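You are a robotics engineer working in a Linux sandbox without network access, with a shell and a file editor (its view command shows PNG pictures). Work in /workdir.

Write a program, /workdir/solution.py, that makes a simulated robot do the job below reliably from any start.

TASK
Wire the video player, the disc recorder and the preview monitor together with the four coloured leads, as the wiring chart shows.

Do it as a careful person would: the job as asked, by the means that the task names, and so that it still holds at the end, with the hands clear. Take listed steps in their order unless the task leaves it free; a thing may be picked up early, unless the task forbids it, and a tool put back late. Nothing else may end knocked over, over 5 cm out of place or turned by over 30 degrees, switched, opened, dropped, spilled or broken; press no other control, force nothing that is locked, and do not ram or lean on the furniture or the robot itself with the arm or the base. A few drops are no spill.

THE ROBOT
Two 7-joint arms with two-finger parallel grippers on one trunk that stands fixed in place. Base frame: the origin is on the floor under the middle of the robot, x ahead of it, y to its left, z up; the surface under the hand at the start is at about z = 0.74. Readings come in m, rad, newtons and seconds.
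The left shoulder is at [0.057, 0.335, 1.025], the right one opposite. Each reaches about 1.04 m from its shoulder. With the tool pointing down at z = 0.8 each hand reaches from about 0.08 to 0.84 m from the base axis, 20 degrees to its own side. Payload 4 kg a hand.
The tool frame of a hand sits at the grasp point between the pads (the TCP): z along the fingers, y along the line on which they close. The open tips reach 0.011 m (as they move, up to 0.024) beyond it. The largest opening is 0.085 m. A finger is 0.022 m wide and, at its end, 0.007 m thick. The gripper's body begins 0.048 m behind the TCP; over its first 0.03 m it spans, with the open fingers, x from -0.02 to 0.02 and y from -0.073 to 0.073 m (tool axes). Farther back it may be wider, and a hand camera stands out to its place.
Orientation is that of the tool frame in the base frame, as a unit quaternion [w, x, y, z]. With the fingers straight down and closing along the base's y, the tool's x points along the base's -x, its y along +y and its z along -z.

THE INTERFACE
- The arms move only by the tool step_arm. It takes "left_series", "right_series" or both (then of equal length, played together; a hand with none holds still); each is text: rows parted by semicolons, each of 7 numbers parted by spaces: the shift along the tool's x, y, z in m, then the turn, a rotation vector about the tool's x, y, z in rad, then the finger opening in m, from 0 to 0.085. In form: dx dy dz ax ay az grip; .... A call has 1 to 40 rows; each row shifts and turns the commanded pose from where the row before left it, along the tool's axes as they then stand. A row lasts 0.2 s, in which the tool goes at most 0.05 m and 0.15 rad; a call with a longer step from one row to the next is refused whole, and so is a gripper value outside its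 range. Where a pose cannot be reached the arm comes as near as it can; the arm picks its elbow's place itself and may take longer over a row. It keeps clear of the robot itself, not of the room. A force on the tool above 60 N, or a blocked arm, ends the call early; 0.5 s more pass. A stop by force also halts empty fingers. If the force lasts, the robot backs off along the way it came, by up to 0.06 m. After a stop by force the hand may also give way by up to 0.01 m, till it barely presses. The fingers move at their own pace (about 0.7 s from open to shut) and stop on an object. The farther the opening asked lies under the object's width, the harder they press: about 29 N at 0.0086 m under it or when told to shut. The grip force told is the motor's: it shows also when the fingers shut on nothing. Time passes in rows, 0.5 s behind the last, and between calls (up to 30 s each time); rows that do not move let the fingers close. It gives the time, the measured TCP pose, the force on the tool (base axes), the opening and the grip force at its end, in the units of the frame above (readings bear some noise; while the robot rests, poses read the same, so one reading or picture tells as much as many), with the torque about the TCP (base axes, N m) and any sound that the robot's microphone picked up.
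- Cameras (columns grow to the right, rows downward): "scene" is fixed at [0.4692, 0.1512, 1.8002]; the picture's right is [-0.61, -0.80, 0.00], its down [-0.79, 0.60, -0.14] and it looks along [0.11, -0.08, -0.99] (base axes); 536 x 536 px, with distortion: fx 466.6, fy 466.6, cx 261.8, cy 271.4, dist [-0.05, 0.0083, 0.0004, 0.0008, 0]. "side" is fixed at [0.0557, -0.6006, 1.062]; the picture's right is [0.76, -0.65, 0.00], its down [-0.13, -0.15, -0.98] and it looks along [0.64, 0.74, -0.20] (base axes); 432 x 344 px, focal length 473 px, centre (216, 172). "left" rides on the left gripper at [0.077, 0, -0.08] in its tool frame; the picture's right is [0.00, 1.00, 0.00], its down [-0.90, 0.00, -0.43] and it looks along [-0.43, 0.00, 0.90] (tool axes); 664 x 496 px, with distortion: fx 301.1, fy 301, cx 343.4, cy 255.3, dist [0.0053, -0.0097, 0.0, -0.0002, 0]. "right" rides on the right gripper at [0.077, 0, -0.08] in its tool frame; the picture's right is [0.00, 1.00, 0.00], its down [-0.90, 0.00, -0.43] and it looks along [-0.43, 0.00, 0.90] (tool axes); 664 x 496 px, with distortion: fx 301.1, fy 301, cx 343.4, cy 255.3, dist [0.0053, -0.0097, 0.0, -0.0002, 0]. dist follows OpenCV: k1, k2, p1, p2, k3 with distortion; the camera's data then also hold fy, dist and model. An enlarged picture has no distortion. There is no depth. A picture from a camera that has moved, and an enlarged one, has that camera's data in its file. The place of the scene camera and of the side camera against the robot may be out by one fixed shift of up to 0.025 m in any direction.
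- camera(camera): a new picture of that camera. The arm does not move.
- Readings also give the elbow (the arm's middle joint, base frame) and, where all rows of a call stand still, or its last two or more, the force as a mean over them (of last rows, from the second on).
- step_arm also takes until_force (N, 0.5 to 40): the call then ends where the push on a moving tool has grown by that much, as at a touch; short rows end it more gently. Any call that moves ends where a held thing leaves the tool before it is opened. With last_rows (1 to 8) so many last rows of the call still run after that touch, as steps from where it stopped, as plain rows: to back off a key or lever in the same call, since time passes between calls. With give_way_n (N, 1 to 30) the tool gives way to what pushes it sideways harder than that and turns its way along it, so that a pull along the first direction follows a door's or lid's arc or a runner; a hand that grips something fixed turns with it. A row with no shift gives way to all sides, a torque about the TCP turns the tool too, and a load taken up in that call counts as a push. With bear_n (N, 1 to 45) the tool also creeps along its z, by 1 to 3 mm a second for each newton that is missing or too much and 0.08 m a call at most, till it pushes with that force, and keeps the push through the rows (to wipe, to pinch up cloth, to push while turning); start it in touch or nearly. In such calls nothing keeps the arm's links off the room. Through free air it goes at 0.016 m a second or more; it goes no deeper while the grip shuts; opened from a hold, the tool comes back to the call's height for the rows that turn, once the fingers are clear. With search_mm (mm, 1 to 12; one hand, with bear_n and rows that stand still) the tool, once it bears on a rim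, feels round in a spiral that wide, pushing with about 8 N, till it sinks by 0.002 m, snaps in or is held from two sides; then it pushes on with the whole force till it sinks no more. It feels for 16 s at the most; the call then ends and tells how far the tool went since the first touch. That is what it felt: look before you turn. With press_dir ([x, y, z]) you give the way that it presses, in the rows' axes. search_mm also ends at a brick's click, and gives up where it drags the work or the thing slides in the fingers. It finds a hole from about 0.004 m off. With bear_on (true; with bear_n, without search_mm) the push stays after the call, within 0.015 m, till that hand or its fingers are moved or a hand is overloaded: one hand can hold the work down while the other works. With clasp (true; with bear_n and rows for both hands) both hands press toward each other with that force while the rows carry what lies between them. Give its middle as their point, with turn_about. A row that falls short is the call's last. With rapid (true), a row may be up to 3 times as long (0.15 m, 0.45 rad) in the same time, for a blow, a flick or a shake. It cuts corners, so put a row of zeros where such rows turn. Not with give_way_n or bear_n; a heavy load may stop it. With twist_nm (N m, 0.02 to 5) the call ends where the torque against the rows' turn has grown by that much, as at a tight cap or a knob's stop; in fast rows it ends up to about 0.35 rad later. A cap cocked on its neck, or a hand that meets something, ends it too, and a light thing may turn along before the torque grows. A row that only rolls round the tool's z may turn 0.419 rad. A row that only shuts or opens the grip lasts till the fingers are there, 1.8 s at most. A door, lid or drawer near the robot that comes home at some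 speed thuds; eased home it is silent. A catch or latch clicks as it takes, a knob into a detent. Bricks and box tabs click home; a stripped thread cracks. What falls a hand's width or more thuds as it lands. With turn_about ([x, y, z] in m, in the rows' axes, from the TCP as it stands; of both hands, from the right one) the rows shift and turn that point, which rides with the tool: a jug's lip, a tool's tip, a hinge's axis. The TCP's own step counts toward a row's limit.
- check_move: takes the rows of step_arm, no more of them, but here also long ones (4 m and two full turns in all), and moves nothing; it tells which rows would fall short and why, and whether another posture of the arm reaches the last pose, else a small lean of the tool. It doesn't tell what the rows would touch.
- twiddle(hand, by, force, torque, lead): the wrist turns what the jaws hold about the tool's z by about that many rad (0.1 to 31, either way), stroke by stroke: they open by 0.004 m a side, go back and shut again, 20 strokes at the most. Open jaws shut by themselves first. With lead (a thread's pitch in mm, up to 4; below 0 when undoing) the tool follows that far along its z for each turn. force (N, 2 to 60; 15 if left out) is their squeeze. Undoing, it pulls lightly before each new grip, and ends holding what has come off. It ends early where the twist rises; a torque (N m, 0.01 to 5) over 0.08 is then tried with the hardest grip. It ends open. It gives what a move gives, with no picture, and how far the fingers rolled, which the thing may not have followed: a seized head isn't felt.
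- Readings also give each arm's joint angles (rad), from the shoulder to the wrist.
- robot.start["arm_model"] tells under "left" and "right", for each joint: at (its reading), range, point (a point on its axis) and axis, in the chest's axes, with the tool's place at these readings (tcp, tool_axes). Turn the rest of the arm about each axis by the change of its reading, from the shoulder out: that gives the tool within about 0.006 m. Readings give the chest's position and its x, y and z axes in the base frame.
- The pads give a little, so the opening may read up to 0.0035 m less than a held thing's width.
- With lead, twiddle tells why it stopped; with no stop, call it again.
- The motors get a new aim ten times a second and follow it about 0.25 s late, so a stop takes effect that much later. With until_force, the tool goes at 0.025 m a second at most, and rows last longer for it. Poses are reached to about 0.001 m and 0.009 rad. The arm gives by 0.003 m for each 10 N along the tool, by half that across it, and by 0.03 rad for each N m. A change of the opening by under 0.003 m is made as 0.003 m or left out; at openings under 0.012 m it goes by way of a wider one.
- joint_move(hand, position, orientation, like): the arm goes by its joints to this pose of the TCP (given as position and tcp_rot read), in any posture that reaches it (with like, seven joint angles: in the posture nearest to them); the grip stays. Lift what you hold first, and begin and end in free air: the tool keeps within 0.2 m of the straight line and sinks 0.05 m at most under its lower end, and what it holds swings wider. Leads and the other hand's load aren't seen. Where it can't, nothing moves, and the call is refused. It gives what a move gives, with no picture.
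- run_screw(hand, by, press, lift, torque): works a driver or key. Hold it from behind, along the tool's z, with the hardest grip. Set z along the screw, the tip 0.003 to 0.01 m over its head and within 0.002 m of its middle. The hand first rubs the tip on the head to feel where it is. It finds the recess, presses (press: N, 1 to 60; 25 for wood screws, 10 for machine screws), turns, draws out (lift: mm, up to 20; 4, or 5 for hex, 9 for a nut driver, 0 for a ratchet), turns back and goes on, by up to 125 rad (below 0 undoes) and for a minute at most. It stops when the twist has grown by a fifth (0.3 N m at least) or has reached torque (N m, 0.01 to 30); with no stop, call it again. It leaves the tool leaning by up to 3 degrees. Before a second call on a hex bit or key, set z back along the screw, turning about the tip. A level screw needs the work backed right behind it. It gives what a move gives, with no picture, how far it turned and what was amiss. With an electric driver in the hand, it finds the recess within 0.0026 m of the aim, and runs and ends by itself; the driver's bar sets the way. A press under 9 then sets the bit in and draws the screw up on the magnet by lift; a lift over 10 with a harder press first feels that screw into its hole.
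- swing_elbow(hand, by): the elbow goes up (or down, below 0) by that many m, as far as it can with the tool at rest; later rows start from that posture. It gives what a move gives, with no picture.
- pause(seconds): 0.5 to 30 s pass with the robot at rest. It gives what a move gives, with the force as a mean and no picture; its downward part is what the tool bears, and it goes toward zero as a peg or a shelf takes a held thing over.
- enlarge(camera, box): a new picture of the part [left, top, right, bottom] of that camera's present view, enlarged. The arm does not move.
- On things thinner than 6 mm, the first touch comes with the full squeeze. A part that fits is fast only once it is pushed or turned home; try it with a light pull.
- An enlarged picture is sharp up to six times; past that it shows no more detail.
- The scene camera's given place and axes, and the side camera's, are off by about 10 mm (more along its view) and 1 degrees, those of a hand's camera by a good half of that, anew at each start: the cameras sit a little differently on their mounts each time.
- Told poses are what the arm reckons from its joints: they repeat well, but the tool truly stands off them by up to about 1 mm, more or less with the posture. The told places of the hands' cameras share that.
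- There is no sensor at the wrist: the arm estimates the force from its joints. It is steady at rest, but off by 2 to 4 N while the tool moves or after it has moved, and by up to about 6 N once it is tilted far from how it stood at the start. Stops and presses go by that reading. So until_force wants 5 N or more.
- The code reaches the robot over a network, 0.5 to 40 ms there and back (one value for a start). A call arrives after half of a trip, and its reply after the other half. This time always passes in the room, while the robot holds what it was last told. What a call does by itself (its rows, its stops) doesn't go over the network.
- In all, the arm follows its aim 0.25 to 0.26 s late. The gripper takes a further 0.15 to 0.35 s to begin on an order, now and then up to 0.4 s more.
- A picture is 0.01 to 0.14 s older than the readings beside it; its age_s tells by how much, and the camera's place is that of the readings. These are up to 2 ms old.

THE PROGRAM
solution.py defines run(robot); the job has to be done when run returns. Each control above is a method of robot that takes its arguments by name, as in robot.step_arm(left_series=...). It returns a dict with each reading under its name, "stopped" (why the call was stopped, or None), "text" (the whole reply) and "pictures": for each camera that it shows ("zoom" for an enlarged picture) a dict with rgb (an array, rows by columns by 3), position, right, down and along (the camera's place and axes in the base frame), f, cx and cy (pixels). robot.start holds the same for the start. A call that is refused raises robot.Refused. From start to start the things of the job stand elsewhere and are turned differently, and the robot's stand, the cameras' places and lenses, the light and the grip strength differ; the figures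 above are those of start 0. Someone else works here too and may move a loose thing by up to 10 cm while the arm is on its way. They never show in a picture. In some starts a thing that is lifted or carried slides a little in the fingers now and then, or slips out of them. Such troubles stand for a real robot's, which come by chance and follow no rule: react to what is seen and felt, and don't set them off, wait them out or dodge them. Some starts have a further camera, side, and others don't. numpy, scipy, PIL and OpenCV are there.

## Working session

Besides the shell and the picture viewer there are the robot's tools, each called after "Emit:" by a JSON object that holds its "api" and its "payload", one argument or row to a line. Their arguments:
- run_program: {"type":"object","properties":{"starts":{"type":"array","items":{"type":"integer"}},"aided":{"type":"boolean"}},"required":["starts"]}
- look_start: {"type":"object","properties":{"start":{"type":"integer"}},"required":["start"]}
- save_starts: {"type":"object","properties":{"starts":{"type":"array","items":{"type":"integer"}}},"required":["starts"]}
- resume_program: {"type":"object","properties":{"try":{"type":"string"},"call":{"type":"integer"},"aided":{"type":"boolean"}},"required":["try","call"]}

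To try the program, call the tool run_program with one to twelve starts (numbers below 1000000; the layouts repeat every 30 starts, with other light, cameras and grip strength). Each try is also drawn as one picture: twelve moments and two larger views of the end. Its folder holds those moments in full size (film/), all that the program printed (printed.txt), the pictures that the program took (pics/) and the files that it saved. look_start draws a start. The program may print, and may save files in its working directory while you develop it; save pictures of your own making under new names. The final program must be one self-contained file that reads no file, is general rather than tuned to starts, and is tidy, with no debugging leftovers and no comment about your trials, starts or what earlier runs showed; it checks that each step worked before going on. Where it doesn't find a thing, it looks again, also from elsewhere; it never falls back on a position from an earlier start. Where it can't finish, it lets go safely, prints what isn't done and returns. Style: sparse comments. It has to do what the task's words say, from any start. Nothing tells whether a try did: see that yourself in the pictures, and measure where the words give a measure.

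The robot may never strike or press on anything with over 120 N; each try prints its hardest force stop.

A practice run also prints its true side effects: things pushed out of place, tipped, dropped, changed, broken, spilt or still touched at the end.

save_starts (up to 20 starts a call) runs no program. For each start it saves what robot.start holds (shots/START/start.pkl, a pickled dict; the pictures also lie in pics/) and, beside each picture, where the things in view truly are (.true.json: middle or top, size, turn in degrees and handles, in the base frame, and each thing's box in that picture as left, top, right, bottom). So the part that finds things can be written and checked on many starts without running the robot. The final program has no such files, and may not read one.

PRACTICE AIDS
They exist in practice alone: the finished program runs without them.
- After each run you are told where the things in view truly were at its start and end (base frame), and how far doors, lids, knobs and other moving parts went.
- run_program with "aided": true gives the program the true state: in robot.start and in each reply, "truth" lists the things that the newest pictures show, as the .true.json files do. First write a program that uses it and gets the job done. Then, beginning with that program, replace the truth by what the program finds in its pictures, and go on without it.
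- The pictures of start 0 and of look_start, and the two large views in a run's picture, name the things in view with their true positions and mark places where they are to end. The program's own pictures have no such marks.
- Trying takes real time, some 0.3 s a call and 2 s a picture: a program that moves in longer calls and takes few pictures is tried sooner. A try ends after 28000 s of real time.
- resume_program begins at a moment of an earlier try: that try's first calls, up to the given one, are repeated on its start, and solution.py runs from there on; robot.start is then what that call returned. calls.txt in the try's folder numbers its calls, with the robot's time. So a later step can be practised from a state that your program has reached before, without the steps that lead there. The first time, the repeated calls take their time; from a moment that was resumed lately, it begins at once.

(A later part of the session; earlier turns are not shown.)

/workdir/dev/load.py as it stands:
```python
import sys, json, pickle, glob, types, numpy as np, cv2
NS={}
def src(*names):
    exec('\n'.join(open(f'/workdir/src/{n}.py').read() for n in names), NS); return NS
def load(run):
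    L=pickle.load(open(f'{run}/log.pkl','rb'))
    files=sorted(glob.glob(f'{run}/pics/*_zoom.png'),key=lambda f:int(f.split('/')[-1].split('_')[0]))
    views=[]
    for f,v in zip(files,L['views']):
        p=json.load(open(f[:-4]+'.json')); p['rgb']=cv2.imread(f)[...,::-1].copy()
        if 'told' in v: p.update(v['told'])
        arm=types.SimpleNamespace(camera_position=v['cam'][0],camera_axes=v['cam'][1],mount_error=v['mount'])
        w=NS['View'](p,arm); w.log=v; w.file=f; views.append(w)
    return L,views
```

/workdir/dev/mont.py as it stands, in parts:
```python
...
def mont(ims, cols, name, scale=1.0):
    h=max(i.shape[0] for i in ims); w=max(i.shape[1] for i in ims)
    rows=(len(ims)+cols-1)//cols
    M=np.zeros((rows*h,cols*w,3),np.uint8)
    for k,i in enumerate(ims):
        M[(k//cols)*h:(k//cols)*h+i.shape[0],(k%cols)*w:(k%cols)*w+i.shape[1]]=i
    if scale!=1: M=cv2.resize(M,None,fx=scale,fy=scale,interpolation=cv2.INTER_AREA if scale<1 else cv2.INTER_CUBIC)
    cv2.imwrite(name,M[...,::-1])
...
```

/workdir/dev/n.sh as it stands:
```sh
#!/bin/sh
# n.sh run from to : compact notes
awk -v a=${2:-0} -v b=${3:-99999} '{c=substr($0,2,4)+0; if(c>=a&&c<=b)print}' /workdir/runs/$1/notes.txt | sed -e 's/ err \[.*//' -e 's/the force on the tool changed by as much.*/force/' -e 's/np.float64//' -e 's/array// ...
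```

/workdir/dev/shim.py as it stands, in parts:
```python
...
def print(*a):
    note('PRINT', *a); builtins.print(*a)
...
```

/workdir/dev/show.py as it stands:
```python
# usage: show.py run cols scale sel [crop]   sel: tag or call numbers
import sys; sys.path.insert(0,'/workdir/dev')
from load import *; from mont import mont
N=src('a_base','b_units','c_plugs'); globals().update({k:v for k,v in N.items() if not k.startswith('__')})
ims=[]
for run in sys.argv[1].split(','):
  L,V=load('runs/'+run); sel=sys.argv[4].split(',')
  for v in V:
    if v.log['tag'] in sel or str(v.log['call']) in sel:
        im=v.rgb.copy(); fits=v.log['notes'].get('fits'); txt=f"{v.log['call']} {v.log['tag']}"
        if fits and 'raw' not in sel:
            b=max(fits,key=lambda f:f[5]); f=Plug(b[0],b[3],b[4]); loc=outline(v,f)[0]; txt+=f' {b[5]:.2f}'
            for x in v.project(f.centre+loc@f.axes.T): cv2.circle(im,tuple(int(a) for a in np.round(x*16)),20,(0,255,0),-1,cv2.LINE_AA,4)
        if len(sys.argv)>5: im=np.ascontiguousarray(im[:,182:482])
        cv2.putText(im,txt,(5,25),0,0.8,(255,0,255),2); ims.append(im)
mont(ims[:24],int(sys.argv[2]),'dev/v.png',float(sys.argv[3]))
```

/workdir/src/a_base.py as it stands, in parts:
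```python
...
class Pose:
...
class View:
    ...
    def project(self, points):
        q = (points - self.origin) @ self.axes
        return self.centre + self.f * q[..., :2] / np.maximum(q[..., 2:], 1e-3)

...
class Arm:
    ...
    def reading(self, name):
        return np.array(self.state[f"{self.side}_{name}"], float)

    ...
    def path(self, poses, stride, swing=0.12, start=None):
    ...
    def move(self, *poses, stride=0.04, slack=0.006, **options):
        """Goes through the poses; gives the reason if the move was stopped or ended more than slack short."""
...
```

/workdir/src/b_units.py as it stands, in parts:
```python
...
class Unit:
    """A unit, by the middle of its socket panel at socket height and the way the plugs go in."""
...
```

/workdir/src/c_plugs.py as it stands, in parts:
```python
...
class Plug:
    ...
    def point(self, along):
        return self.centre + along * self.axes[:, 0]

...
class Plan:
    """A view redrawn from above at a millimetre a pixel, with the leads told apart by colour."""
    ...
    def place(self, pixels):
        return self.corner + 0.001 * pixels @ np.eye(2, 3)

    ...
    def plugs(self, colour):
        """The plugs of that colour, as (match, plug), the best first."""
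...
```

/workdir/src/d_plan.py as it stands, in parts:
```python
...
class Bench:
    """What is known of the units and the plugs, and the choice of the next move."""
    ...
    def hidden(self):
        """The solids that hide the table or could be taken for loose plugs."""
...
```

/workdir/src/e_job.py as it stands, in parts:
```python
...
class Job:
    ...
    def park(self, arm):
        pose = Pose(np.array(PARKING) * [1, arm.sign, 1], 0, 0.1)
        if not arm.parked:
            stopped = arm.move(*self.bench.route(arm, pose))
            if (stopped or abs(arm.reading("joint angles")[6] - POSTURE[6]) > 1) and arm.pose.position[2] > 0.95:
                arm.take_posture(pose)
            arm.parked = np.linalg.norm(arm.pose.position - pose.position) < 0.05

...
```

Emit:
{"api": "resume_program", "payload": {
  "try": "015_start6",
  "call": 68
}}

```text
start 6: the program ran to its end; ended at 148 s after 59 calls; force stops 0; side effects: dub blue lead b is still touched; picture: runs/016_start6/film.png
truly, at the start (base frame, m): white phono lead middle [0.421, 0.26, 0.743]; white phono plug middle [0.544, 0.224, 0.746], turned -127.0 degrees; white phono plug middle [0.49, 0.152, 0.746], turned -127.0 degrees; yellow phono lead middle [0.385, 0.036, 0.744]; yellow phono plug middle [0.512, 0.057, 0.746], turned -101.0 degrees; yellow phono plug middle [0.495, -0.032, 0.746], turned -101.0 degrees; red phono lead middle [0.482, -0.035, 0.743]; red phono plug middle [0.608, -0.014, 0.746], turned -101.0 degrees; red phono plug middle [0.591, -0.102, 0.746], turned -101.0 degrees; blue phono lead middle [0.411, -0.348, 0.743]; blue phono plug middle [0.498, -0.255, 0.746], turned -64.0 degrees; blue phono plug middle [0.538, -0.335, 0.746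], turned -64.0 degrees; video player middle [0.743, 0.233, 0.786], turned -92.0 degrees; disc recorder middle [0.77, -0.125, 0.779], turned -90.0 degrees; preview monitor middle [0.777, -0.436, 0.83], turned -118.0 degrees
truly, at the end (base frame, m): white phono lead middle [0.421, 0.26, 0.743]; white phono plug middle [0.544, 0.224, 0.746], turned -127.0 degrees; white phono plug middle [0.49, 0.152, 0.746], turned -127.0 degrees; yellow phono lead middle [0.385, 0.036, 0.744]; yellow phono plug middle [0.512, 0.057, 0.746], turned -101.0 degrees; yellow phono plug middle [0.495, -0.032, 0.746], turned -101.0 degrees; red phono lead middle [0.482, -0.035, 0.743]; red phono plug middle [0.608, -0.014, 0.746], turned -101.0 degrees; red phono plug middle [0.591, -0.102, 0.746], turned -101.0 degrees; blue phono lead middle [0.533, -0.28, 0.753]; blue phono plug middle [0.613, -0.227, 0.746], turned -95.0 degrees; blue phono plug middle [0.677, -0.327, 0.781], turned -118.0 degrees; preview monitor middle [0.777, -0.436, 0.83], turned -118.0 degrees; disc recorder middle [0.77, -0.125, 0.779], turned -90.0 degrees
f0 [-2.  -1.4 -0.4]
(0, 0) from [-0.2  0.2  0.1] to [ 7.4 -0.1  0.9] dF [ 1.9 -1.4  1.4] stop
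(1, 0) from [-0.3  1.7 -0.8] to [5.5 0.4 0.5] dF [-0.4 -0.5  0.3] stop
(-1, 0) from [-0.3 -0.1 -1.1] to [ 7.1 -0.6  0.7] dF [-2.2 -1.2  1.7] stop
(0, 1) from [0.5 0.7 0.5] to [5.2 0.2 0.4] dF [-1.6 -1.   2.3] stop
(0, -1) from [-0.1  0.5 -1.1] to [ 5.8 -0.5 -0.4] dF [ 0.2 -4.4  2.2] stop
(1, 1) from [0.6 1.4 0.3] to [6.2 1.5 1.4] dF [-0.  -0.8  3.4] stop
(-1, 1) from [-0.2 -0.9  0.3] to [ 7.8 -0.4  1. ] dF [-0.  -0.4  0.3] stop
(1, -1) from [ 0.   0.8 -1.5] to [ 3.4  0.2 -0.6] dF [ 1.8 -1.8  0.8] stop
(-1, -1) from [ 0.1 -0.2 -1.6] to [ 5.9 -1.1 -0.8] dF [ 0.4 -0.3  0.4] stop
(2, 0) from [-0.3  3.2 -0.4] to [2.1 2.3 0.3] dF [-1.2 -0.3 -0.1] stop
(-2, 0) from [-0.4 -1.7 -1.4] to [ 7.8 -1.  -0.4] dF [-1.4 -1.9  1.3] stop
(0, 2) from [ 0.5 -0.2  1.8] to [ 8.3 -0.5  1.5] dF [0.3 0.4 1.7] stop
(0, -2) from [-0.1  0.5 -1.5] to [ 7.4 -1.1 -0.5] dF [-3.6 -0.2  1.1] stop
search (0, 0) [14.9 -0.3  1.5] [-2.9  1.2 -1.5] 3.1 stopped in row 3 (right hand): it sank and bears again, or is held from two sides; the commanded pose is now the measured one
search (3, 0) [17.2 -0.4  1. ] [ 1.5 -1.4  0. ] 6.5 stopped in row 3 (right hand): it sank and bears again, or is held from two sides; the commanded pose is now the measured one
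search (-2, -2) [17.9  0.   0.2] [ 0.5 -1.3 -0.7] 5.4 stopped in row 3 (right hand): it sank and bears again, or is held from two sides; the commanded pose is now the measured one
search (0, 3) [18.6  0.6  2.3] [-1.3 -0.3 -1.2] 3.1 stopped in row 3 (right hand): it sank and bears again, or is held from two sides; the commanded pose is now the measured one
clock: 148.2
left_position: [0.3599, 0.4496, 1.0802]
left_tcp_rot: [0.051, -0.001, 0.999, 0.0]
left_ft_force: [-0.3, 0.4, 1.6]
left_mean force: [-0.13, 0.42, 1.64]
left_ft_torque: [-0.27, -0.08, 0.0]
left_grip_width: 0.0853
left_grip_force: 0.0
left_joint angles: [-1.517, 0.731, -2.009, 1.765, 0.705, 1.618, 2.63]
left_elbow: [0.0599, 0.607, 1.342]
right_position: [0.6684, -0.3234, 0.8032]
right_tcp_rot: [0.178, 0.235, 0.955, -0.034]
right_ft_force: [-1.3, 0.3, -1.2]
right_mean force: [-5.24, 0.4, -0.01]
right_ft_torque: [-0.21, -0.25, 0.1]
right_grip_width: 0.0124
right_grip_force: 26.3
right_
```

```bash
cd /workdir && python - <<'EOF'
import sys; sys.path.insert(0,'dev')
from load import *; from mont import mont
ims=[]
N=src('a_base','b_units','c_plugs')
for run,a,pt in (('015_start1',287,(0.616,0.169)),('015_start3',440,(0.581,0.169)),('015_start5',322,(0.638,0.152)),('015_start6',1000,(0.555,0.076))):
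    L,V=load('runs/'+run)
    c=[v for v in V if v.log['tag']=='survey' and v.log['call']>a][:4]
    v=min(c,key=lambda v:np.linalg.norm(v.project(np.array([*pt,0.746]))-[332,248]))
    im=v.rgb.copy(); x=v.project(np.array([*pt,0.746])).astype(int); cv2.circle(im,tuple(map(int,x)),45,(0,255,0),1); cv2.putText(im,f"{run} {v.log['call']}",(5,25),0,0.8,(255,0,255),2); ims.append(im)
mont(ims,2,'dev/v.png',1.2)
EOF
```

```text
(no output)
```

View /workdir/dev/v.png

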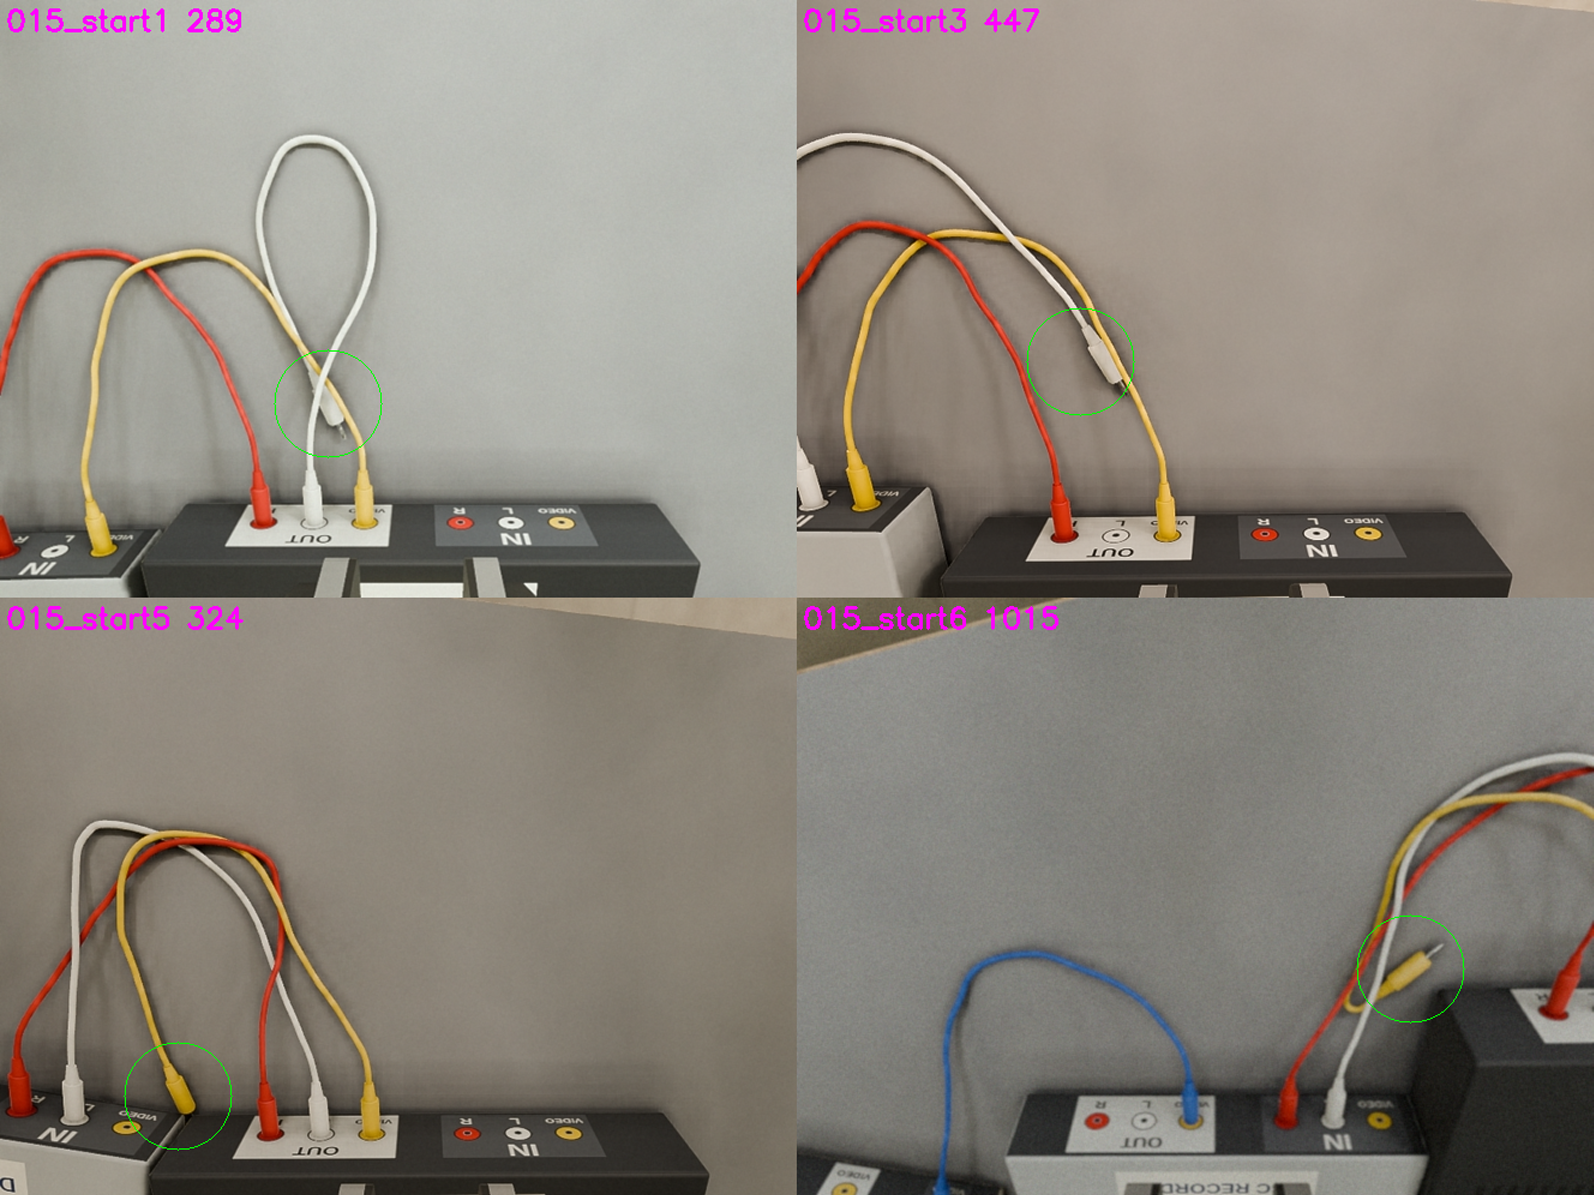

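```bash
cd /workdir && cat > dev/t_mask.py <<'EOF'
# t_mask.py scale run:call[:x,y] ...
import sys; sys.path.insert(0,'/workdir/dev')
from load import *; from mont import mont
N=src('a_base','b_units','c_plugs','d_plan'); globals().update({k:v for k,v in N.items() if not k.startswith('__')})
COL={'yellow':(255,220,0),'white':(255,255,255),'red':(255,0,0),'blue':(0,90,255)}
def bench_of(v):
    b=Bench([]); b.units={k:Unit(k,*u) for k,u in v.log['units'].items()}; b.seated=v.log['seated']; return b
def draw(plan,v):
    rows,cols=plan.seen.shape
    px=v.project(plan.place(np.dstack(np.meshgrid(range(cols),range(rows))))).astype(np.float32)
    raw=cv2.remap(v.rgb,px,None,cv2.INTER_LINEAR)
    im=np.zeros_like(raw); im[plan.seen]=60
    for c,m in plan.masks.items(): im[m>0]=COL[c]
    return raw,im
if __name__=='__main__':
    ims=[]
    for a in sys.argv[2:]:
        run,call,*pt=a.split(':'); L,V=load('runs/'+run); v=[v for v in V if v.log['call']==int(call)][0]
        plan=Plan(v,bench_of(v).hidden()); raw,im=draw(plan,v)
        for c in COL:
            for m,p in plan.plugs(c):
                q=((p.point(np.array([[0],[0.027]]))-plan.corner)[:,:2]*1000).astype(int); cv2.arrowedLine(im,tuple(map(int,q[0])),tuple(map(int,q[1])),(0,255,0),1); print(a,c,round(m,2),p.centre.round(3))
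        if pt:
            x,y=((np.array([*map(float,pt[0].split(','))])-plan.corner[:2])*1000).astype(int); P=lambda i:np.pad(i,((200,200),(200,200),(0,0)))[y+110:y+290,x+60:x+260]
            raw,im=P(raw),P(im)
        ims+=[np.ascontiguousarray(np.vstack([raw,im]))]
    mont(ims,4,'dev/v.png',float(sys.argv[1]))
EOF
python dev/t_mask.py 2 015_start1:289:0.616,0.169 015_start3:447:0.581,0.169 015_start5:324:0.638,0.152 015_start6:1015:0.555,0.076
```

```text
015_start3:447:0.581,0.169 white 0.78 [0.579 0.185 0.746]
015_start6:1015:0.555,0.076 yellow 0.83 [0.555 0.075 0.746]
```

View /workdir/dev/v.png

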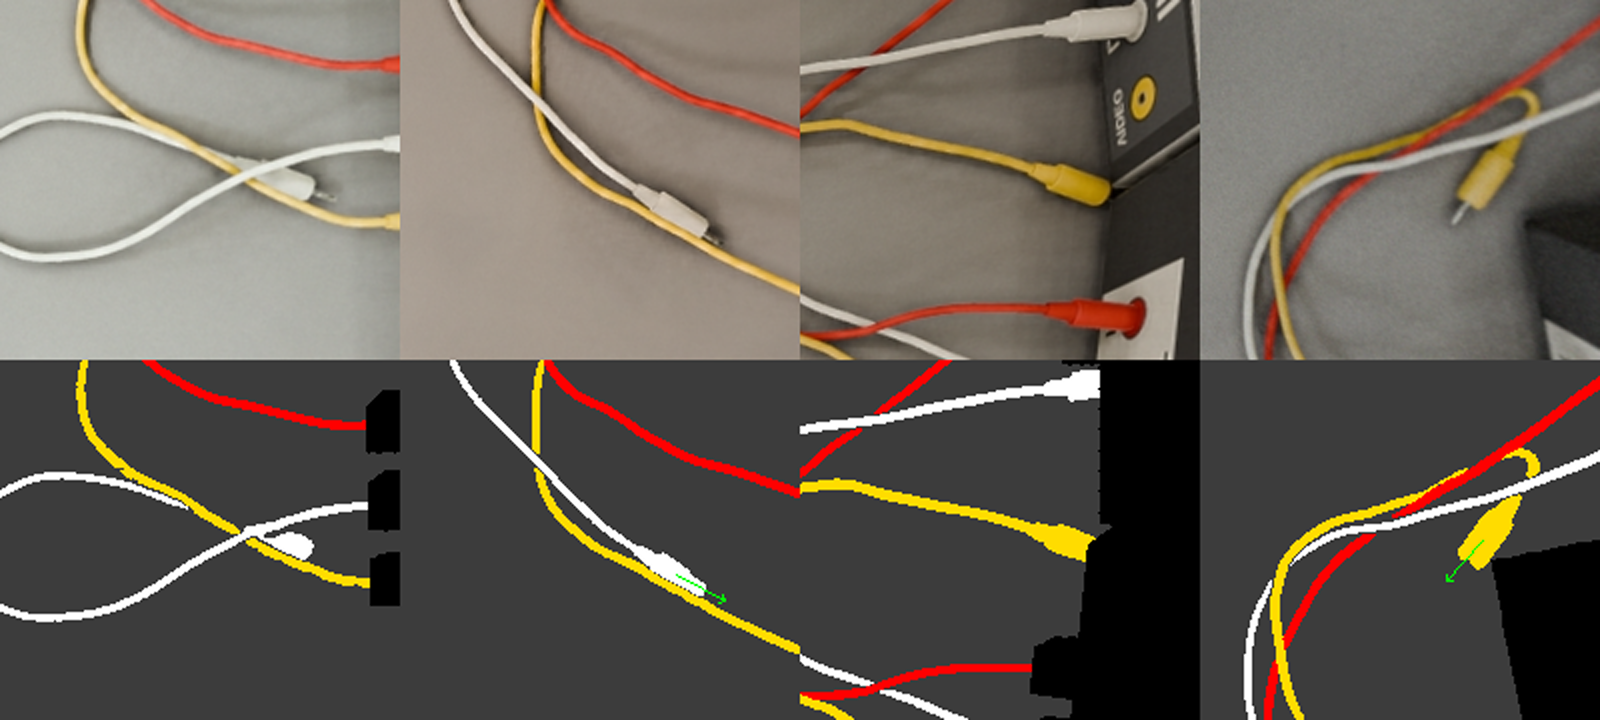

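```bash
cd /workdir && dev/n.sh 015_start6 290 640 170 | grep -vE " gap | push |views: $|three units|picked" | sed -e 's/z 7.*//' | head -60
```

```text
[295 316s] survey 1 views: b(0.58,-0.32,-35,c0.0)
[305 324s] survey 3 views: y(0.51,-0.01,-5,c0.2) y(0.51,0.06,-10,c0.0) w(0.49,0.15,-35,c0.0) w(0.54,0.22,-35,c0.0) b(0.58,-0.32,-35,c0.0)
[306 324s] MOVE left yellow [0.51 0.06] -10.0 tilt 22.0 -> ('player', 'out', 'yellow') cost 4.07
[312 333s] PRINT Trying again: the left hand was stopped: fell short
[314 338s] step_arm stopped: stopped in row 17 (left hand): force
[318 342s] step_arm stopped: None ['heard: thud']
[322 345s] survey 2 views: b(0.58,-0.32,-45,c0.0)
[328 352s] survey 2 views: y(0.50,0.22,20,c0.0) y(0.55,0.14,20,c0.1) w(0.54,0.22,-40,c0.0) w(0.49,0.15,-35,c0.1) b(0.58,-0.32,-45,c0.0)
[330 356s] MOVE right white [0.49 0.15] -35.0 tilt 22.0 -> ('recorder', 'in', 'white') cost 3.86
[337 368s] held c [ 0.8 0.8 22. ] tilt 22.1 yaw -0.2 w 12.4 q 0.85/1
[341 370s] PRINT Trying again: the recorder's socket is not where it was
[364 399s] unit player 5 rings; moved [ 0.3 0.6 -1.1] -0.1 
[367 402s] unit recorder 4 rings; moved [-1.3 2. 0.1] -0.0 
[369 404s] PRINT Trying again: the left hand was stopped: fell short
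[372 408s] unit player 5 rings; moved [-0.1 -0.1 0.3] -0.0 
[375 411s] unit recorder 4 rings; moved [-0.2 0. 0.1] -0.0 
[378 414s] unit monitor 2 rings; moved [-1.1 -0.6 -0.5] -0.6 
[410 442s] survey 2 views: b(0.58,-0.32,-45,c0.0)
[416 448s] survey 2 views: y(0.53,0.16,15,c2.0) y(0.55,0.14,45,c0.0) w(0.56,-0.02,5,c0.0) w(0.58,0.24,50,c0.0) b(0.58,-0.32,-45,c0.0)
[418 452s] check right_series right hand would fall short: row 3, 4, 5, 6, 7, 8 (row 3: joint 1 at its end (1 is at the shoulder); short by 0.017 m and 0.017 rad; another
[419 452s] MOVE left white [ 0.56 -0.02] 5.0 tilt 22.0 -> ('recorder', 'in', 'white') cost 3.93
[426 462s] held c [-2. -0.1 23.7] tilt 22.1 yaw -0.0 w 12.4 q 0.72/10
[428 463s] held c [-2.1 -0.1 23.7] tilt 22.1 yaw -0.1 w 12.4 q 0.73/10
[430 465s] held c [-2. -0.1 23.6] tilt 22.1 yaw -0.1 w 12.4 q 0.74/10
[432 466s] unit recorder 2 rings; moved [ 0.9 0.7 -1.4] -0.0 
[433 466s] held c [-2.9 -0.1 23. ] tilt 15.7 yaw -0.1 w 12.4 q 0.46/10
[438 472s] enter [-6.5 0.1 0.1] [ 6.2 0. -0.6] F [-6.2 1.6 1.8]
[453 486s] survey 2 views: w(0.58,0.24,55,c0.0) b(0.58,-0.33,-45,c0.0)
[459 492s] survey 2 views: y(0.52,0.16,15,c2.0) y(0.55,0.14,45,c0.0) w(0.58,0.24,50,c0.0) b(0.58,-0.32,-45,c0.0)
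[461 496s] MOVE right blue [ 0.58 -0.32] -45.0 tilt 5.0 -> ('relay', ([ 0.57, -0.32]), (-27.6)) cost 4.86
[474 510s] check right_series right hand would fall short: row 2, 3 (row 2: joint 1 at its end (1 is at the shoulder); short by 0.024 m and 0.035 rad; another posture of 
[475 510s] check right_series right hand would fall short: row 2, 3 (row 2: joint 1 at its end (1 is at the shoulder); short by 0.018 m and 0.017 rad; another posture of 
[482 519s] survey 3 views: w(0.58,0.24,55,c0.0) b(0.57,-0.32,-40,c0.0)
[487 524s] check right_series right hand would fall short: row 2, 3 (row 2: joint 1 at its end (1 is at the shoulder); short by 0.024 m and 0.035 rad; another posture of 
[488 524s] check right_series right hand would fall short: row 2, 3 (row 2: joint 1 at its end (1 is at the shoulder); short by 0.018 m and 0.017 rad; another posture of 
[495 533s] survey 3 views: y(0.52,0.16,15,c2.0) y(0.55,0.14,45,c0.0) w(0.58,0.24,55,c0.0) b(0.58,-0.32,-40,c0.0)
[497 536s] MOVE right blue [ 0.54 -0.29] -44.0 tilt 2.9 -> ('drag', ([ 0.53, -0.24]), (-60.6)) cost 5.43
[509 550s] check right_series right hand would fall short: row 2, 3 (row 2: joint 1 at its end (1 is at the shoulder); short by 0.024 m and 0.035 rad; another posture of 
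[510 550s] check right_series right hand would fall short: row 2, 3 (row 2: joint 1 at its end (1 is at the shoulder); short by 0.019 m and 0.017 rad; another posture of 
[517 560s] survey 3 views: w(0.58,0.24,55,c0.0) b(0.56,-0.27,-55,c0.0)
[519 563s] MOVE right blue [ 0.56 -0.27] -55.0 tilt 28.0 -> ('monitor', 'in', 'yellow') cost 0.19
[526 572s] held c [-1.7 0.8 25.8] tilt 28.2 yaw 0.8 w 12.4 q 0.90/1
[528 574s] unit monitor 2 rings; moved [1. 1.5 0.7] 0.0 
[529 574s] held c [-1.7 0.9 25.7] tilt 28.1 yaw 1.3 w 12.4 q 0.90/1
[534 580s] enter [-6.4 0.3 0.7] [ 7.4 0. -0.5] F [-5.9 1.4 1.2]
[548 591s] check right_series right hand would fall short: row 2, 3 (row 2: joint 1 at its end (1 is at the shoulder); short by 0.026 m and 0.035 rad; another posture of 
[549 591s] check right_series right hand would fall short: row 2, 3 (row 2: joint 1 at its end (1 is at the shoulder); short by 0.019 m and 0.017 rad; another posture of 
[556 601s] survey 3 views: w(0.58,0.24,50,c0.0)
[562 606s] check right_series right hand would fall short: row 2, 3 (row 2: joint 1 at its end (1 is at the shoulder); short by 0.024 m and 0.017 rad; another posture of 
[563 606s] check right_series right hand would fall short: row 2, 3 (row 2: joint 1 at its end (1 is at the shoulder); short by 0.02 m and 0.017 rad; another posture of t
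[570 615s] survey 3 views: y(0.52,0.16,15,c2.0) y(0.55,0.13,50,c0.0) w(0.58,0.24,55,c0.0)
[571 615s] MOVE left yellow [0.52 0.16] 15.0 tilt 22.0 -> ('player', 'out', 'yellow') cost 9.33
[577 626s] step_arm stopped: stopped in row 8 (left hand): the held thing left the tool; the commanded pose is now the []
[577 626s] PRINT Trying again: the left hand was stopped: stopped in row 8 (left hand): the held thing left the tool; the commanded pose is now the measured one
[581 629s] survey 1 views: w(0.58,0.22,45,c0.0)
[584 630s] survey 1 views: y(0.55,0.11,50,c0.0) y(0.38,0.06,165,c0.0) w(0.58,0.22,45,c0.0)
[585 630s] MOVE left yellow [0.38 0.06] 165.0 tilt 5.0 -> ('relay', ([0.53, 0.45]), (168.7)) cost 4.82
[600 658s] survey 2 views: w(0.60,0.32,60,c0.0)
[611 670s] check right_series right hand would fall short: row 2, 3 (row 2: joint 1 at its end (1 is at the shoulder); short by 0.015 m and 0.017 rad; another posture of 
[612 670s] check right_series right hand would fall short: row 2, 3 (row 2: joint 1 at its end (1 is at the shoulder); short by 0.042 m and 0.052 rad; another posture of 
```

```bash
cd /workdir && python - <<'EOF'
import pickle,numpy as np
np.set_printoptions(suppress=True,precision=3,linewidth=200)
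s=pickle.load(open('shots/6/start.pkl','rb'))
for side in ('left','right'):
    m=s['arm_model'][side]
    for k,v in m.items(): print(side,k,np.round(v,3).tolist())
EOF
grep -h "fall short" runs/015_start18/notes.txt | head -3 | cut -c1-300; dev/n.sh 015_start6 640 1161 150 | grep -E "MOVE|unit |PRINT|stopped|heard" | sed -e 's/z 7.*//' | head -32
```

```text
left at [-0.012, 0.52, -0.604, 1.345, 0.292, 1.366, 2.553]
left range [[-3.054, 3.054], [-2.199, 2.199], [-3.054, 3.054], [0.035, 2.531], [-3.054, 3.054], [-2.042, 2.042], [-3.054, 3.054]]
left point [[0.06, 0.33, -0.128], [0.06, 0.335, 0.0], [0.164, 0.343, 0.183], [0.266, 0.339, 0.367], [0.432, 0.22, 0.326], [0.518, 0.163, 0.305], [0.518, 0.162, 0.137]]
left axis [[0.0, 0.0, -1.0], [-0.012, 1.0, 0.0], [0.497, 0.006, 0.868], [0.483, 0.829, -0.282], [0.814, -0.544, -0.204], [0.556, 0.832, -0.0], [-0.0, 0.0, -1.0]]
[ 30    41s]   check left_series left hand would fall short: row 2, 3 (row 2: joint 1, 7 at its end (1 is at the shoulder); short by 0.013 m and 0.105 rad; another posture of the arm reaches the last pose)
[ 31    41s]   check left_series left hand would fall short: row 2, 3 (row 2: joint 1 at its end (1 is at the shoulder); short by 0.01 m and 0.0 rad; another posture of the arm reaches the last pose)
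[ 78    85s]   check left_series left hand would fall short: row 2, 3 (row 2: joint 1 at its end (1 is at the shoulder); short by 0.021 m and 0.0 rad; another posture of the arm reaches the last pose)
[653 728s] MOVE left yellow [0.49 0.35] -100.0 tilt 5.0 -> ('relay', ([0.53, 0.45]), (168.7)) cost 9.02
[669 750s] MOVE left yellow [0.54 0.22] 40.0 tilt 22.0 -> ('player', 'out', 'yellow') cost 9.60
[675 759s] PRINT Trying again: the fingers shut on 14.0 mm instead of the yellow lead
[687 768s] MOVE left yellow [0.49 0.35] -105.0 tilt 5.0 -> ('relay', ([0.53, 0.45]), (168.7)) cost 11.02
[707 793s] MOVE left yellow [0.54 0.22] 40.0 tilt 22.0 -> ('player', 'out', 'yellow') cost 11.62
[713 801s] PRINT Trying again: the fingers shut on 14.4 mm instead of the yellow lead
[725 810s] MOVE left yellow [0.5 0.35] -105.0 tilt 5.0 -> ('relay', ([0.53, 0.45]), (168.7)) cost 13.02
[745 836s] MOVE left yellow [0.43 0.2 ] -41.0 tilt 2.9 -> ('drag', ([0.41, 0.29]), (-29.6)) cost 12.92
[749 841s] step_arm stopped: stopped in row 5 (left hand): force
[758 852s] MOVE left white [0.57 0.3 ] 50.0 tilt 28.0 -> ('player', 'out', 'white') cost 0.21
[762 858s] step_arm stopped: stopped in row 5 (left hand): force
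[762 858s] PRINT Trying again: something lies under the fingers at the white lead
[769 864s] MOVE left white [0.58 0.3 ] 50.0 tilt 28.0 -> ('player', 'out', 'white') cost 2.25
[773 870s] step_arm stopped: stopped in row 3 (left hand): force
[773 870s] PRINT Trying again: something lies under the fingers at the white lead
[786 880s] MOVE left white [0.58 0.3 ] 50.0 tilt 28.0 -> ('player', 'out', 'white') cost 4.28
[790 887s] step_arm stopped: stopped in row 3 (left hand): force
[790 887s] PRINT Trying again: something lies under the fingers at the white lead
[803 897s] MOVE left white [0.55 0.26] 50.0 tilt 2.9 -> ('drag', ([0.49, 0.19]), (50.1)) cost 5.35
[807 904s] step_arm stopped: stopped in row 5 (left hand): force
[807 904s] PRINT Trying again: something lies under the fingers at the white lead
[820 914s] MOVE left white [0.53 0.24] 50.0 tilt 2.9 -> ('drag', ([0.47, 0.17]), (50.3)) cost 5.45
[832 932s] MOVE left white [0.52 0.23] 55.0 tilt 22.0 -> ('player', 'out', 'white') cost 1.12
[843 945s] unit player 2 rings; moved [-0.1 0.3 -0. ] 0.0 
[863 962s] MOVE left yellow [0.46 0.13] -40.0 tilt 22.0 -> ('player', 'out', 'yellow') cost 9.98
[867 968s] step_arm stopped: stopped in row 5 (left hand): force
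[867 968s] PRINT Trying again: something lies under the fingers at the yellow lead
[873 975s] MOVE right yellow [0.5 0.34] -145.0 tilt 22.0 -> ('relay', ([ 0.44, -0.01]), (260.4)) cost 10.53
[874 982s] PRINT Trying again: the right hand was stopped: fell short
[880 992s] MOVE right yellow [0.47 0.12] -40.0 tilt 28.0 -> ('player', 'out', 'yellow') cost 11.10
[886 1002s] PRINT Trying again: the right hand was stopped: fell short
[896 1020s] MOVE right yellow [0.46 0.27] -5.0 tilt 28.0 -> ('player', 'out', 'yellow') cost 4.57Traceback (most recent call last):
  File "<stdin>", line 6, in <module>
    return _wrapfunc(a, 'round', decimals=decimals, out=out)
    return _wrapit(obj, method, *args, **kwds)
    result = getattr(arr, method)(*args, **kwds)
numpy._core._exceptions._UFuncOutputCastingError: Cannot cast ufunc 'multiply' output from dtype('float64') to dtype('bool') with casting rule 'same_kind'
```

```bash
cd /workdir && cat src/[a-e]_*.py > solution.py && cat >> solution.py <<'EOF'

def run(robot):
    np.set_printoptions(suppress=True,precision=2,linewidth=200)
    job=Job(robot); L,R=job.arms
    def show(t,a): print(t,a.reading('joint angles'),'elbow',a.reading('elbow'),'at',a.reading('position'))
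    show('start',L); job.park(R); job.park(L); show('park',L); show('parkR',R)
    P=lambda x,y,z,yaw,t: Pose(np.array([x,y,z]),np.radians(yaw),np.radians(t))
    for p in (P(0.5,0.4,0.9,42,22),P(0.42,0.55,0.9,42,22),P(0.385,0.665,0.9,42,22)):
        print(L.move(p)); show('move',L)
    r=robot.swing_elbow(hand='left',by=0.3); L.state.update(r); show('swing',L); print(r['stopped'], r['clock'])
    for p in (P(0.385,0.665,0.9,42,22),P(0.3,0.6,0.9,42,0),P(0.6,0.3,0.9,0,22),P(0.6,-0.1,0.9,0,22),P(0.55,0.1,0.9,60,22),P(0.6,0.3,0.9,-30,22),P(0.36,0.45,1.08,0,6),P(0.385,0.665,0.9,42,22)):
        print(L.move(p)); show('move',L)
    r=robot.swing_elbow(hand='left',by=0.3); L.state.update(r); show('swing',L); print(r['stopped'], r['clock'])
EOF
```

```text
(no output)
```

Emit:
{"api": "run_program", "payload": {
  "starts": [18],
  "aided": true
}}

```text
start 18: the program ran to its end; ended at 51 s after 16 calls; force stops 0; side effects: none; picture: runs/017_start18/film.png
truly, at the start (base frame, m): white phono lead middle [0.302, 0.425, 0.743]; white phono plug middle [0.34, 0.547, 0.746], turned -38.0 degrees; white phono plug middle [0.411, 0.492, 0.746], turned -38.0 degrees; yellow phono lead middle [0.345, 0.506, 0.744]; yellow phono plug middle [0.407, 0.618, 0.746], turned -50.0 degrees; yellow phono plug middle [0.465, 0.55, 0.746], turned -50.0 degrees; red phono lead middle [0.571, 0.285, 0.743]; red phono plug middle [0.56, 0.413, 0.746], turned -16.0 degrees; red phono plug middle [0.646, 0.389, 0.746], turned -16.0 degrees; blue phono lead middle [0.67, 0.163, 0.743]; blue phono plug middle [0.719, 0.282, 0.746], turned -43.0 degrees; blue phono plug middle [0.785, 0.221, 0.746], turned -43.0 degrees; video player middle [0.469, 0.796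, 0.786], turned -48.0 degrees; disc recorder middle [0.739, 0.562, 0.779], turned -45.0 degrees
truly, at the end (base frame, m): white phono lead middle [0.302, 0.425, 0.743]; white phono plug middle [0.34, 0.547, 0.746], turned -38.0 degrees; white phono plug middle [0.411, 0.492, 0.746], turned -38.0 degrees; yellow phono lead middle [0.345, 0.506, 0.744]; yellow phono plug middle [0.407, 0.618, 0.746], turned -50.0 degrees; yellow phono plug middle [0.465, 0.55, 0.746], turned -50.0 degrees; red phono lead middle [0.571, 0.285, 0.743]; red phono plug middle [0.56, 0.413, 0.746], turned -16.0 degrees; red phono plug middle [0.646, 0.389, 0.746], turned -16.0 degrees; blue phono lead middle [0.67, 0.163, 0.743]; blue phono plug middle [0.719, 0.282, 0.746], turned -43.0 degrees; blue phono plug middle [0.785, 0.221, 0.746], turned -43.0 degrees; video player middle [0.469, 0.796, 0.786], turned -48.0 degrees; disc recorder middle [0.739, 0.562, 0.779], turned -45.0 degrees; wiring chart middle [0.795, 0.842, 0.873], turned -46.0 degrees
start [-0.07  0.48  0.67  1.39 -0.3   1.37 -2.39] elbow [0.26 0.35 1.4 ] at [0.49 0.56 1.02]
park [-1.56  0.67 -1.96  1.76  0.65  1.57  2.71] elbow [0.05 0.59 1.36] at [0.36 0.45 1.08]
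parkR [ 1.27 -0.42  1.22  1.81  0.41  1.39  3.03] elbow [ 0.02 -0.49  1.41] at [ 0.36 -0.45  1.08]
None
move [-0.6   0.49 -0.85  2.04  1.03  0.78  1.5 ] elbow [0.22 0.45 1.4 ] at [0.5 0.4 0.9]
None
move [-1.18  0.41 -0.88  2.17  0.98  0.53  1.97] elbow [0.12 0.48 1.41] at [0.42 0.55 0.9 ]
None
move [-1.52  0.54 -0.96  2.05  0.94  0.55  2.36] elbow [0.06 0.54 1.39] at [0.38 0.67 0.9 ]
swing [-1.21  0.39 -0.49  2.06  0.45  0.38  2.8 ] elbow [0.11 0.48 1.41] at [0.39 0.67 0.9 ]
None 29.4
None
move [-1.21  0.39 -0.49  2.06  0.45  0.38  2.8 ] elbow [0.11 0.48 1.41] at [0.39 0.67 0.9 ]
None
move [-1.4   0.42 -0.73  1.99  0.37  0.87  2.87] elbow [0.08 0.5  1.41] at [0.3 0.6 0.9]
None
move [-0.41  0.59 -0.71  1.82  0.81  0.6   2.38] elbow [0.27 0.43 1.38] at [0.6 0.3 0.9]
None
move [ 0.54  0.92 -0.57  1.1   0.85  1.09  1.91] elbow [0.35 0.16 1.29] at [ 0.6 -0.1  0.9]
None
move [ 0.47  0.73 -0.33  1.38  0.64  1.22  1.09] elbow [0.31 0.21 1.34] at [0.55 0.1  0.9 ]
None
move [-0.71  0.78 -1.07  1.76  0.82  0.7   3.01] elbow [0.27 0.53 1.33] at [0.6 0.3 0.9]
None
move [-1.62  0.62 -1.94  1.77  0.61  1.51  2.77] elbow [0.03 0.57 1.37] at [0.36 0.45 1.08]
None
move [-1.67  0.75 -1.3   2.04  1.22  0.81  2.13] elbow [0.02 0.61 1.34] at [0.38 0.66 0.9 ]
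swing [-1.28  0.41 -0.6   2.05  0.57  0.41  2.69] elbow [0.1  0.49 1.41] at [0.39 0.67 0.9 ]
None 50.7
```

```bash
cd /workdir && dev/n.sh 015_start6 896 1161 150 | grep -E "MOVE|unit |PRINT|stopped|heard|push|enter|held" | sed -e 's/z 7.*//' | head -24; dev/n.sh 015_start3 380 450 150 | grep -vE "survey|picked|stopped"; python dev/show.py 015_start6 3 0.75 339,341,906; cp dev/v.png dev/v1.png;  python dev/show.py 015_start3 3 0.75 424,426,427; python -c "
import cv2,numpy as np
a,b=cv2.imread('dev/v1.png'),cv2.imread('dev/v.png'); w=max(a.shape[1],b.shape[1]); P=lambda i:np.pad(i,((0,0),(0,w-i.shape[1]),(0,0)))
cv2.imwrite('dev/v.png',np.vstack([P(a),P(b)]))"
```

```text
[896 1020s] MOVE right yellow [0.46 0.27] -5.0 tilt 28.0 -> ('player', 'out', 'yellow') cost 4.57
[903 1032s] held c [ 0.6 0.7 26.9] tilt 28.0 yaw -0.2 w 12.4 q 0.98/1
[905 1034s] unit player 2 rings; moved [1.5 0. 0. ] -0.0 
[906 1034s] held c [ 0.5 0.7 27. ] tilt 28.1 yaw -0.4 w 12.4 q 0.98/1
[911 1041s] step_arm stopped: stopped in row 9 (right hand): force
[911 1041s] enter [-3.1 -0. 0.4] [6.1 1. 0.2] F [-1.3 -0.7 0.6]
[922 1051s] push 6.1/1 6.1/3 6.4/6 6.8/7 7.1/9 7.5/11 7.9/14 8.3/15 side [-1.1 0.4] SNAP
[932 1061s] MOVE right yellow [0.49 0.34] -160.0 tilt 22.0 -> ('relay', ([ 0.53, -0.04]), (260.0)) cost 10.51
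[949 1087s] MOVE left yellow [0.53 0.01] 115.0 tilt 5.0 -> ('relay', ([ 0.53, -0.05]), (-11.7)) cost 8.23
[960 1106s] step_arm stopped: None ['heard: thud']
[962 1106s] MOVE left yellow [0.51 0. ] 90.0 tilt 5.0 -> ('relay', ([ 0.53, -0.01]), (-11.7)) cost 3.43
[983 1131s] MOVE right yellow [0.54 0.01] 90.0 tilt 22.0 -> ('relay', ([ 0.53, -0.04]), (260.0)) cost 5.23
[1000 1157s] MOVE left yellow [ 0.54 -0. ] 85.0 tilt 5.0 -> ('relay', ([ 0.53, -0.01]), (-11.7)) cost 6.36
[1011 1175s] step_arm stopped: None ['heard: thud']
[1016 1176s] MOVE left yellow [0.58 0.04] 108.0 tilt 2.9 -> ('drag', ([ 0.51, -0.02]), (64.7)) cost 13.09
[1020 1184s] step_arm stopped: stopped in row 5 (left hand): force
[1020 1184s] PRINT Trying again: something lies under the fingers at the yellow lead
[1030 1194s] unit player 3 rings; moved [-1.8 -0.7 -0.3] -0.0 
[1033 1197s] unit recorder 3 rings; moved [-1.4 0.1 1. ] -0.1 
[1036 1200s] unit monitor 1 rings; moved [-1. -1.5 -0.2] -0.0 
[1061 1224s] push 12.7/0 12.8/4 12.8/7 13.5/8 14.3/11 14.3/15 15.0/16 15.9/18 18.2/18 20.6/18 side [-1.6 -1. ] NO SNAP
[1088 1247s] unit player 3 rings; moved [ 2.5 -0.6 0.3] 0.6 
[1091 1250s] unit recorder 3 rings; moved [-0.1 -0.2 -0.1] -0.0 
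[1094 1252s] unit monitor 1 rings; moved [-0.6 0.3 -0.2] 0.0 
[381 413s] held c [-2.9 -0.4 24.3] tilt 22.0 yaw 0.6 w 12.5 q 0.71/10
[383 415s] held c [-2.9 -0.4 24.3] tilt 22.0 yaw 0.6 w 12.5 q 0.72/10
[385 416s] held c [-2.9 -0.4 24.3] tilt 22.0 yaw 0.6 w 12.5 q 0.79/1
[387 418s] unit recorder 1 rings; moved [-1.4 2.4 2.9] -0.0 z 778.7 miss 0.0
[388 418s] held c [-3. -0.4 24.3] tilt 22.0 yaw 0.7 w 12.5 q 0.60/10
[396 428s] enter [-8. 0.3 -0.1] [ 1.6 -0.4 -0.2] [ 3.3 -0.6 0.2] [ 7.2 -0.6 0.3] F [-3.4 1.4 1. ]
[405 437s] push 7.2/6 7.5/8 8.0/10 9.1/12 9.3/13 9.8/15 side [2. 1.1] SNAP
[406 437s] gap recorder in white 0.9 q 1.00/1
[413 442s] MOVE left white [0.53 0.18] 55.0 tilt 22.0 -> ('player', 'out', 'white') cost 5.69
[420 452s] held c [-3.1 0. 22.8] tilt 22.1 yaw -0.2 w 11.9 q 0.49/10
[422 453s] held c [-3. 0.1 22.9] tilt 22.1 yaw -0.1 w 11.9 q 0.50/10
[424 454s] held c [-3. 0.1 23.1] tilt 22.1 yaw -0.2 w 11.9 q 0.64/10
[426 456s] unit player 1 rings; moved [ 0.3 0.1 -0.2] 0.0 z 778.9 miss 0.0
[427 456s] held c [-3.2 0.1 22.9] tilt 22.1 yaw -0.1 w 11.9 q 0.72/10
[440 471s] PRINT Trying again: the white plug does not find its socket
```

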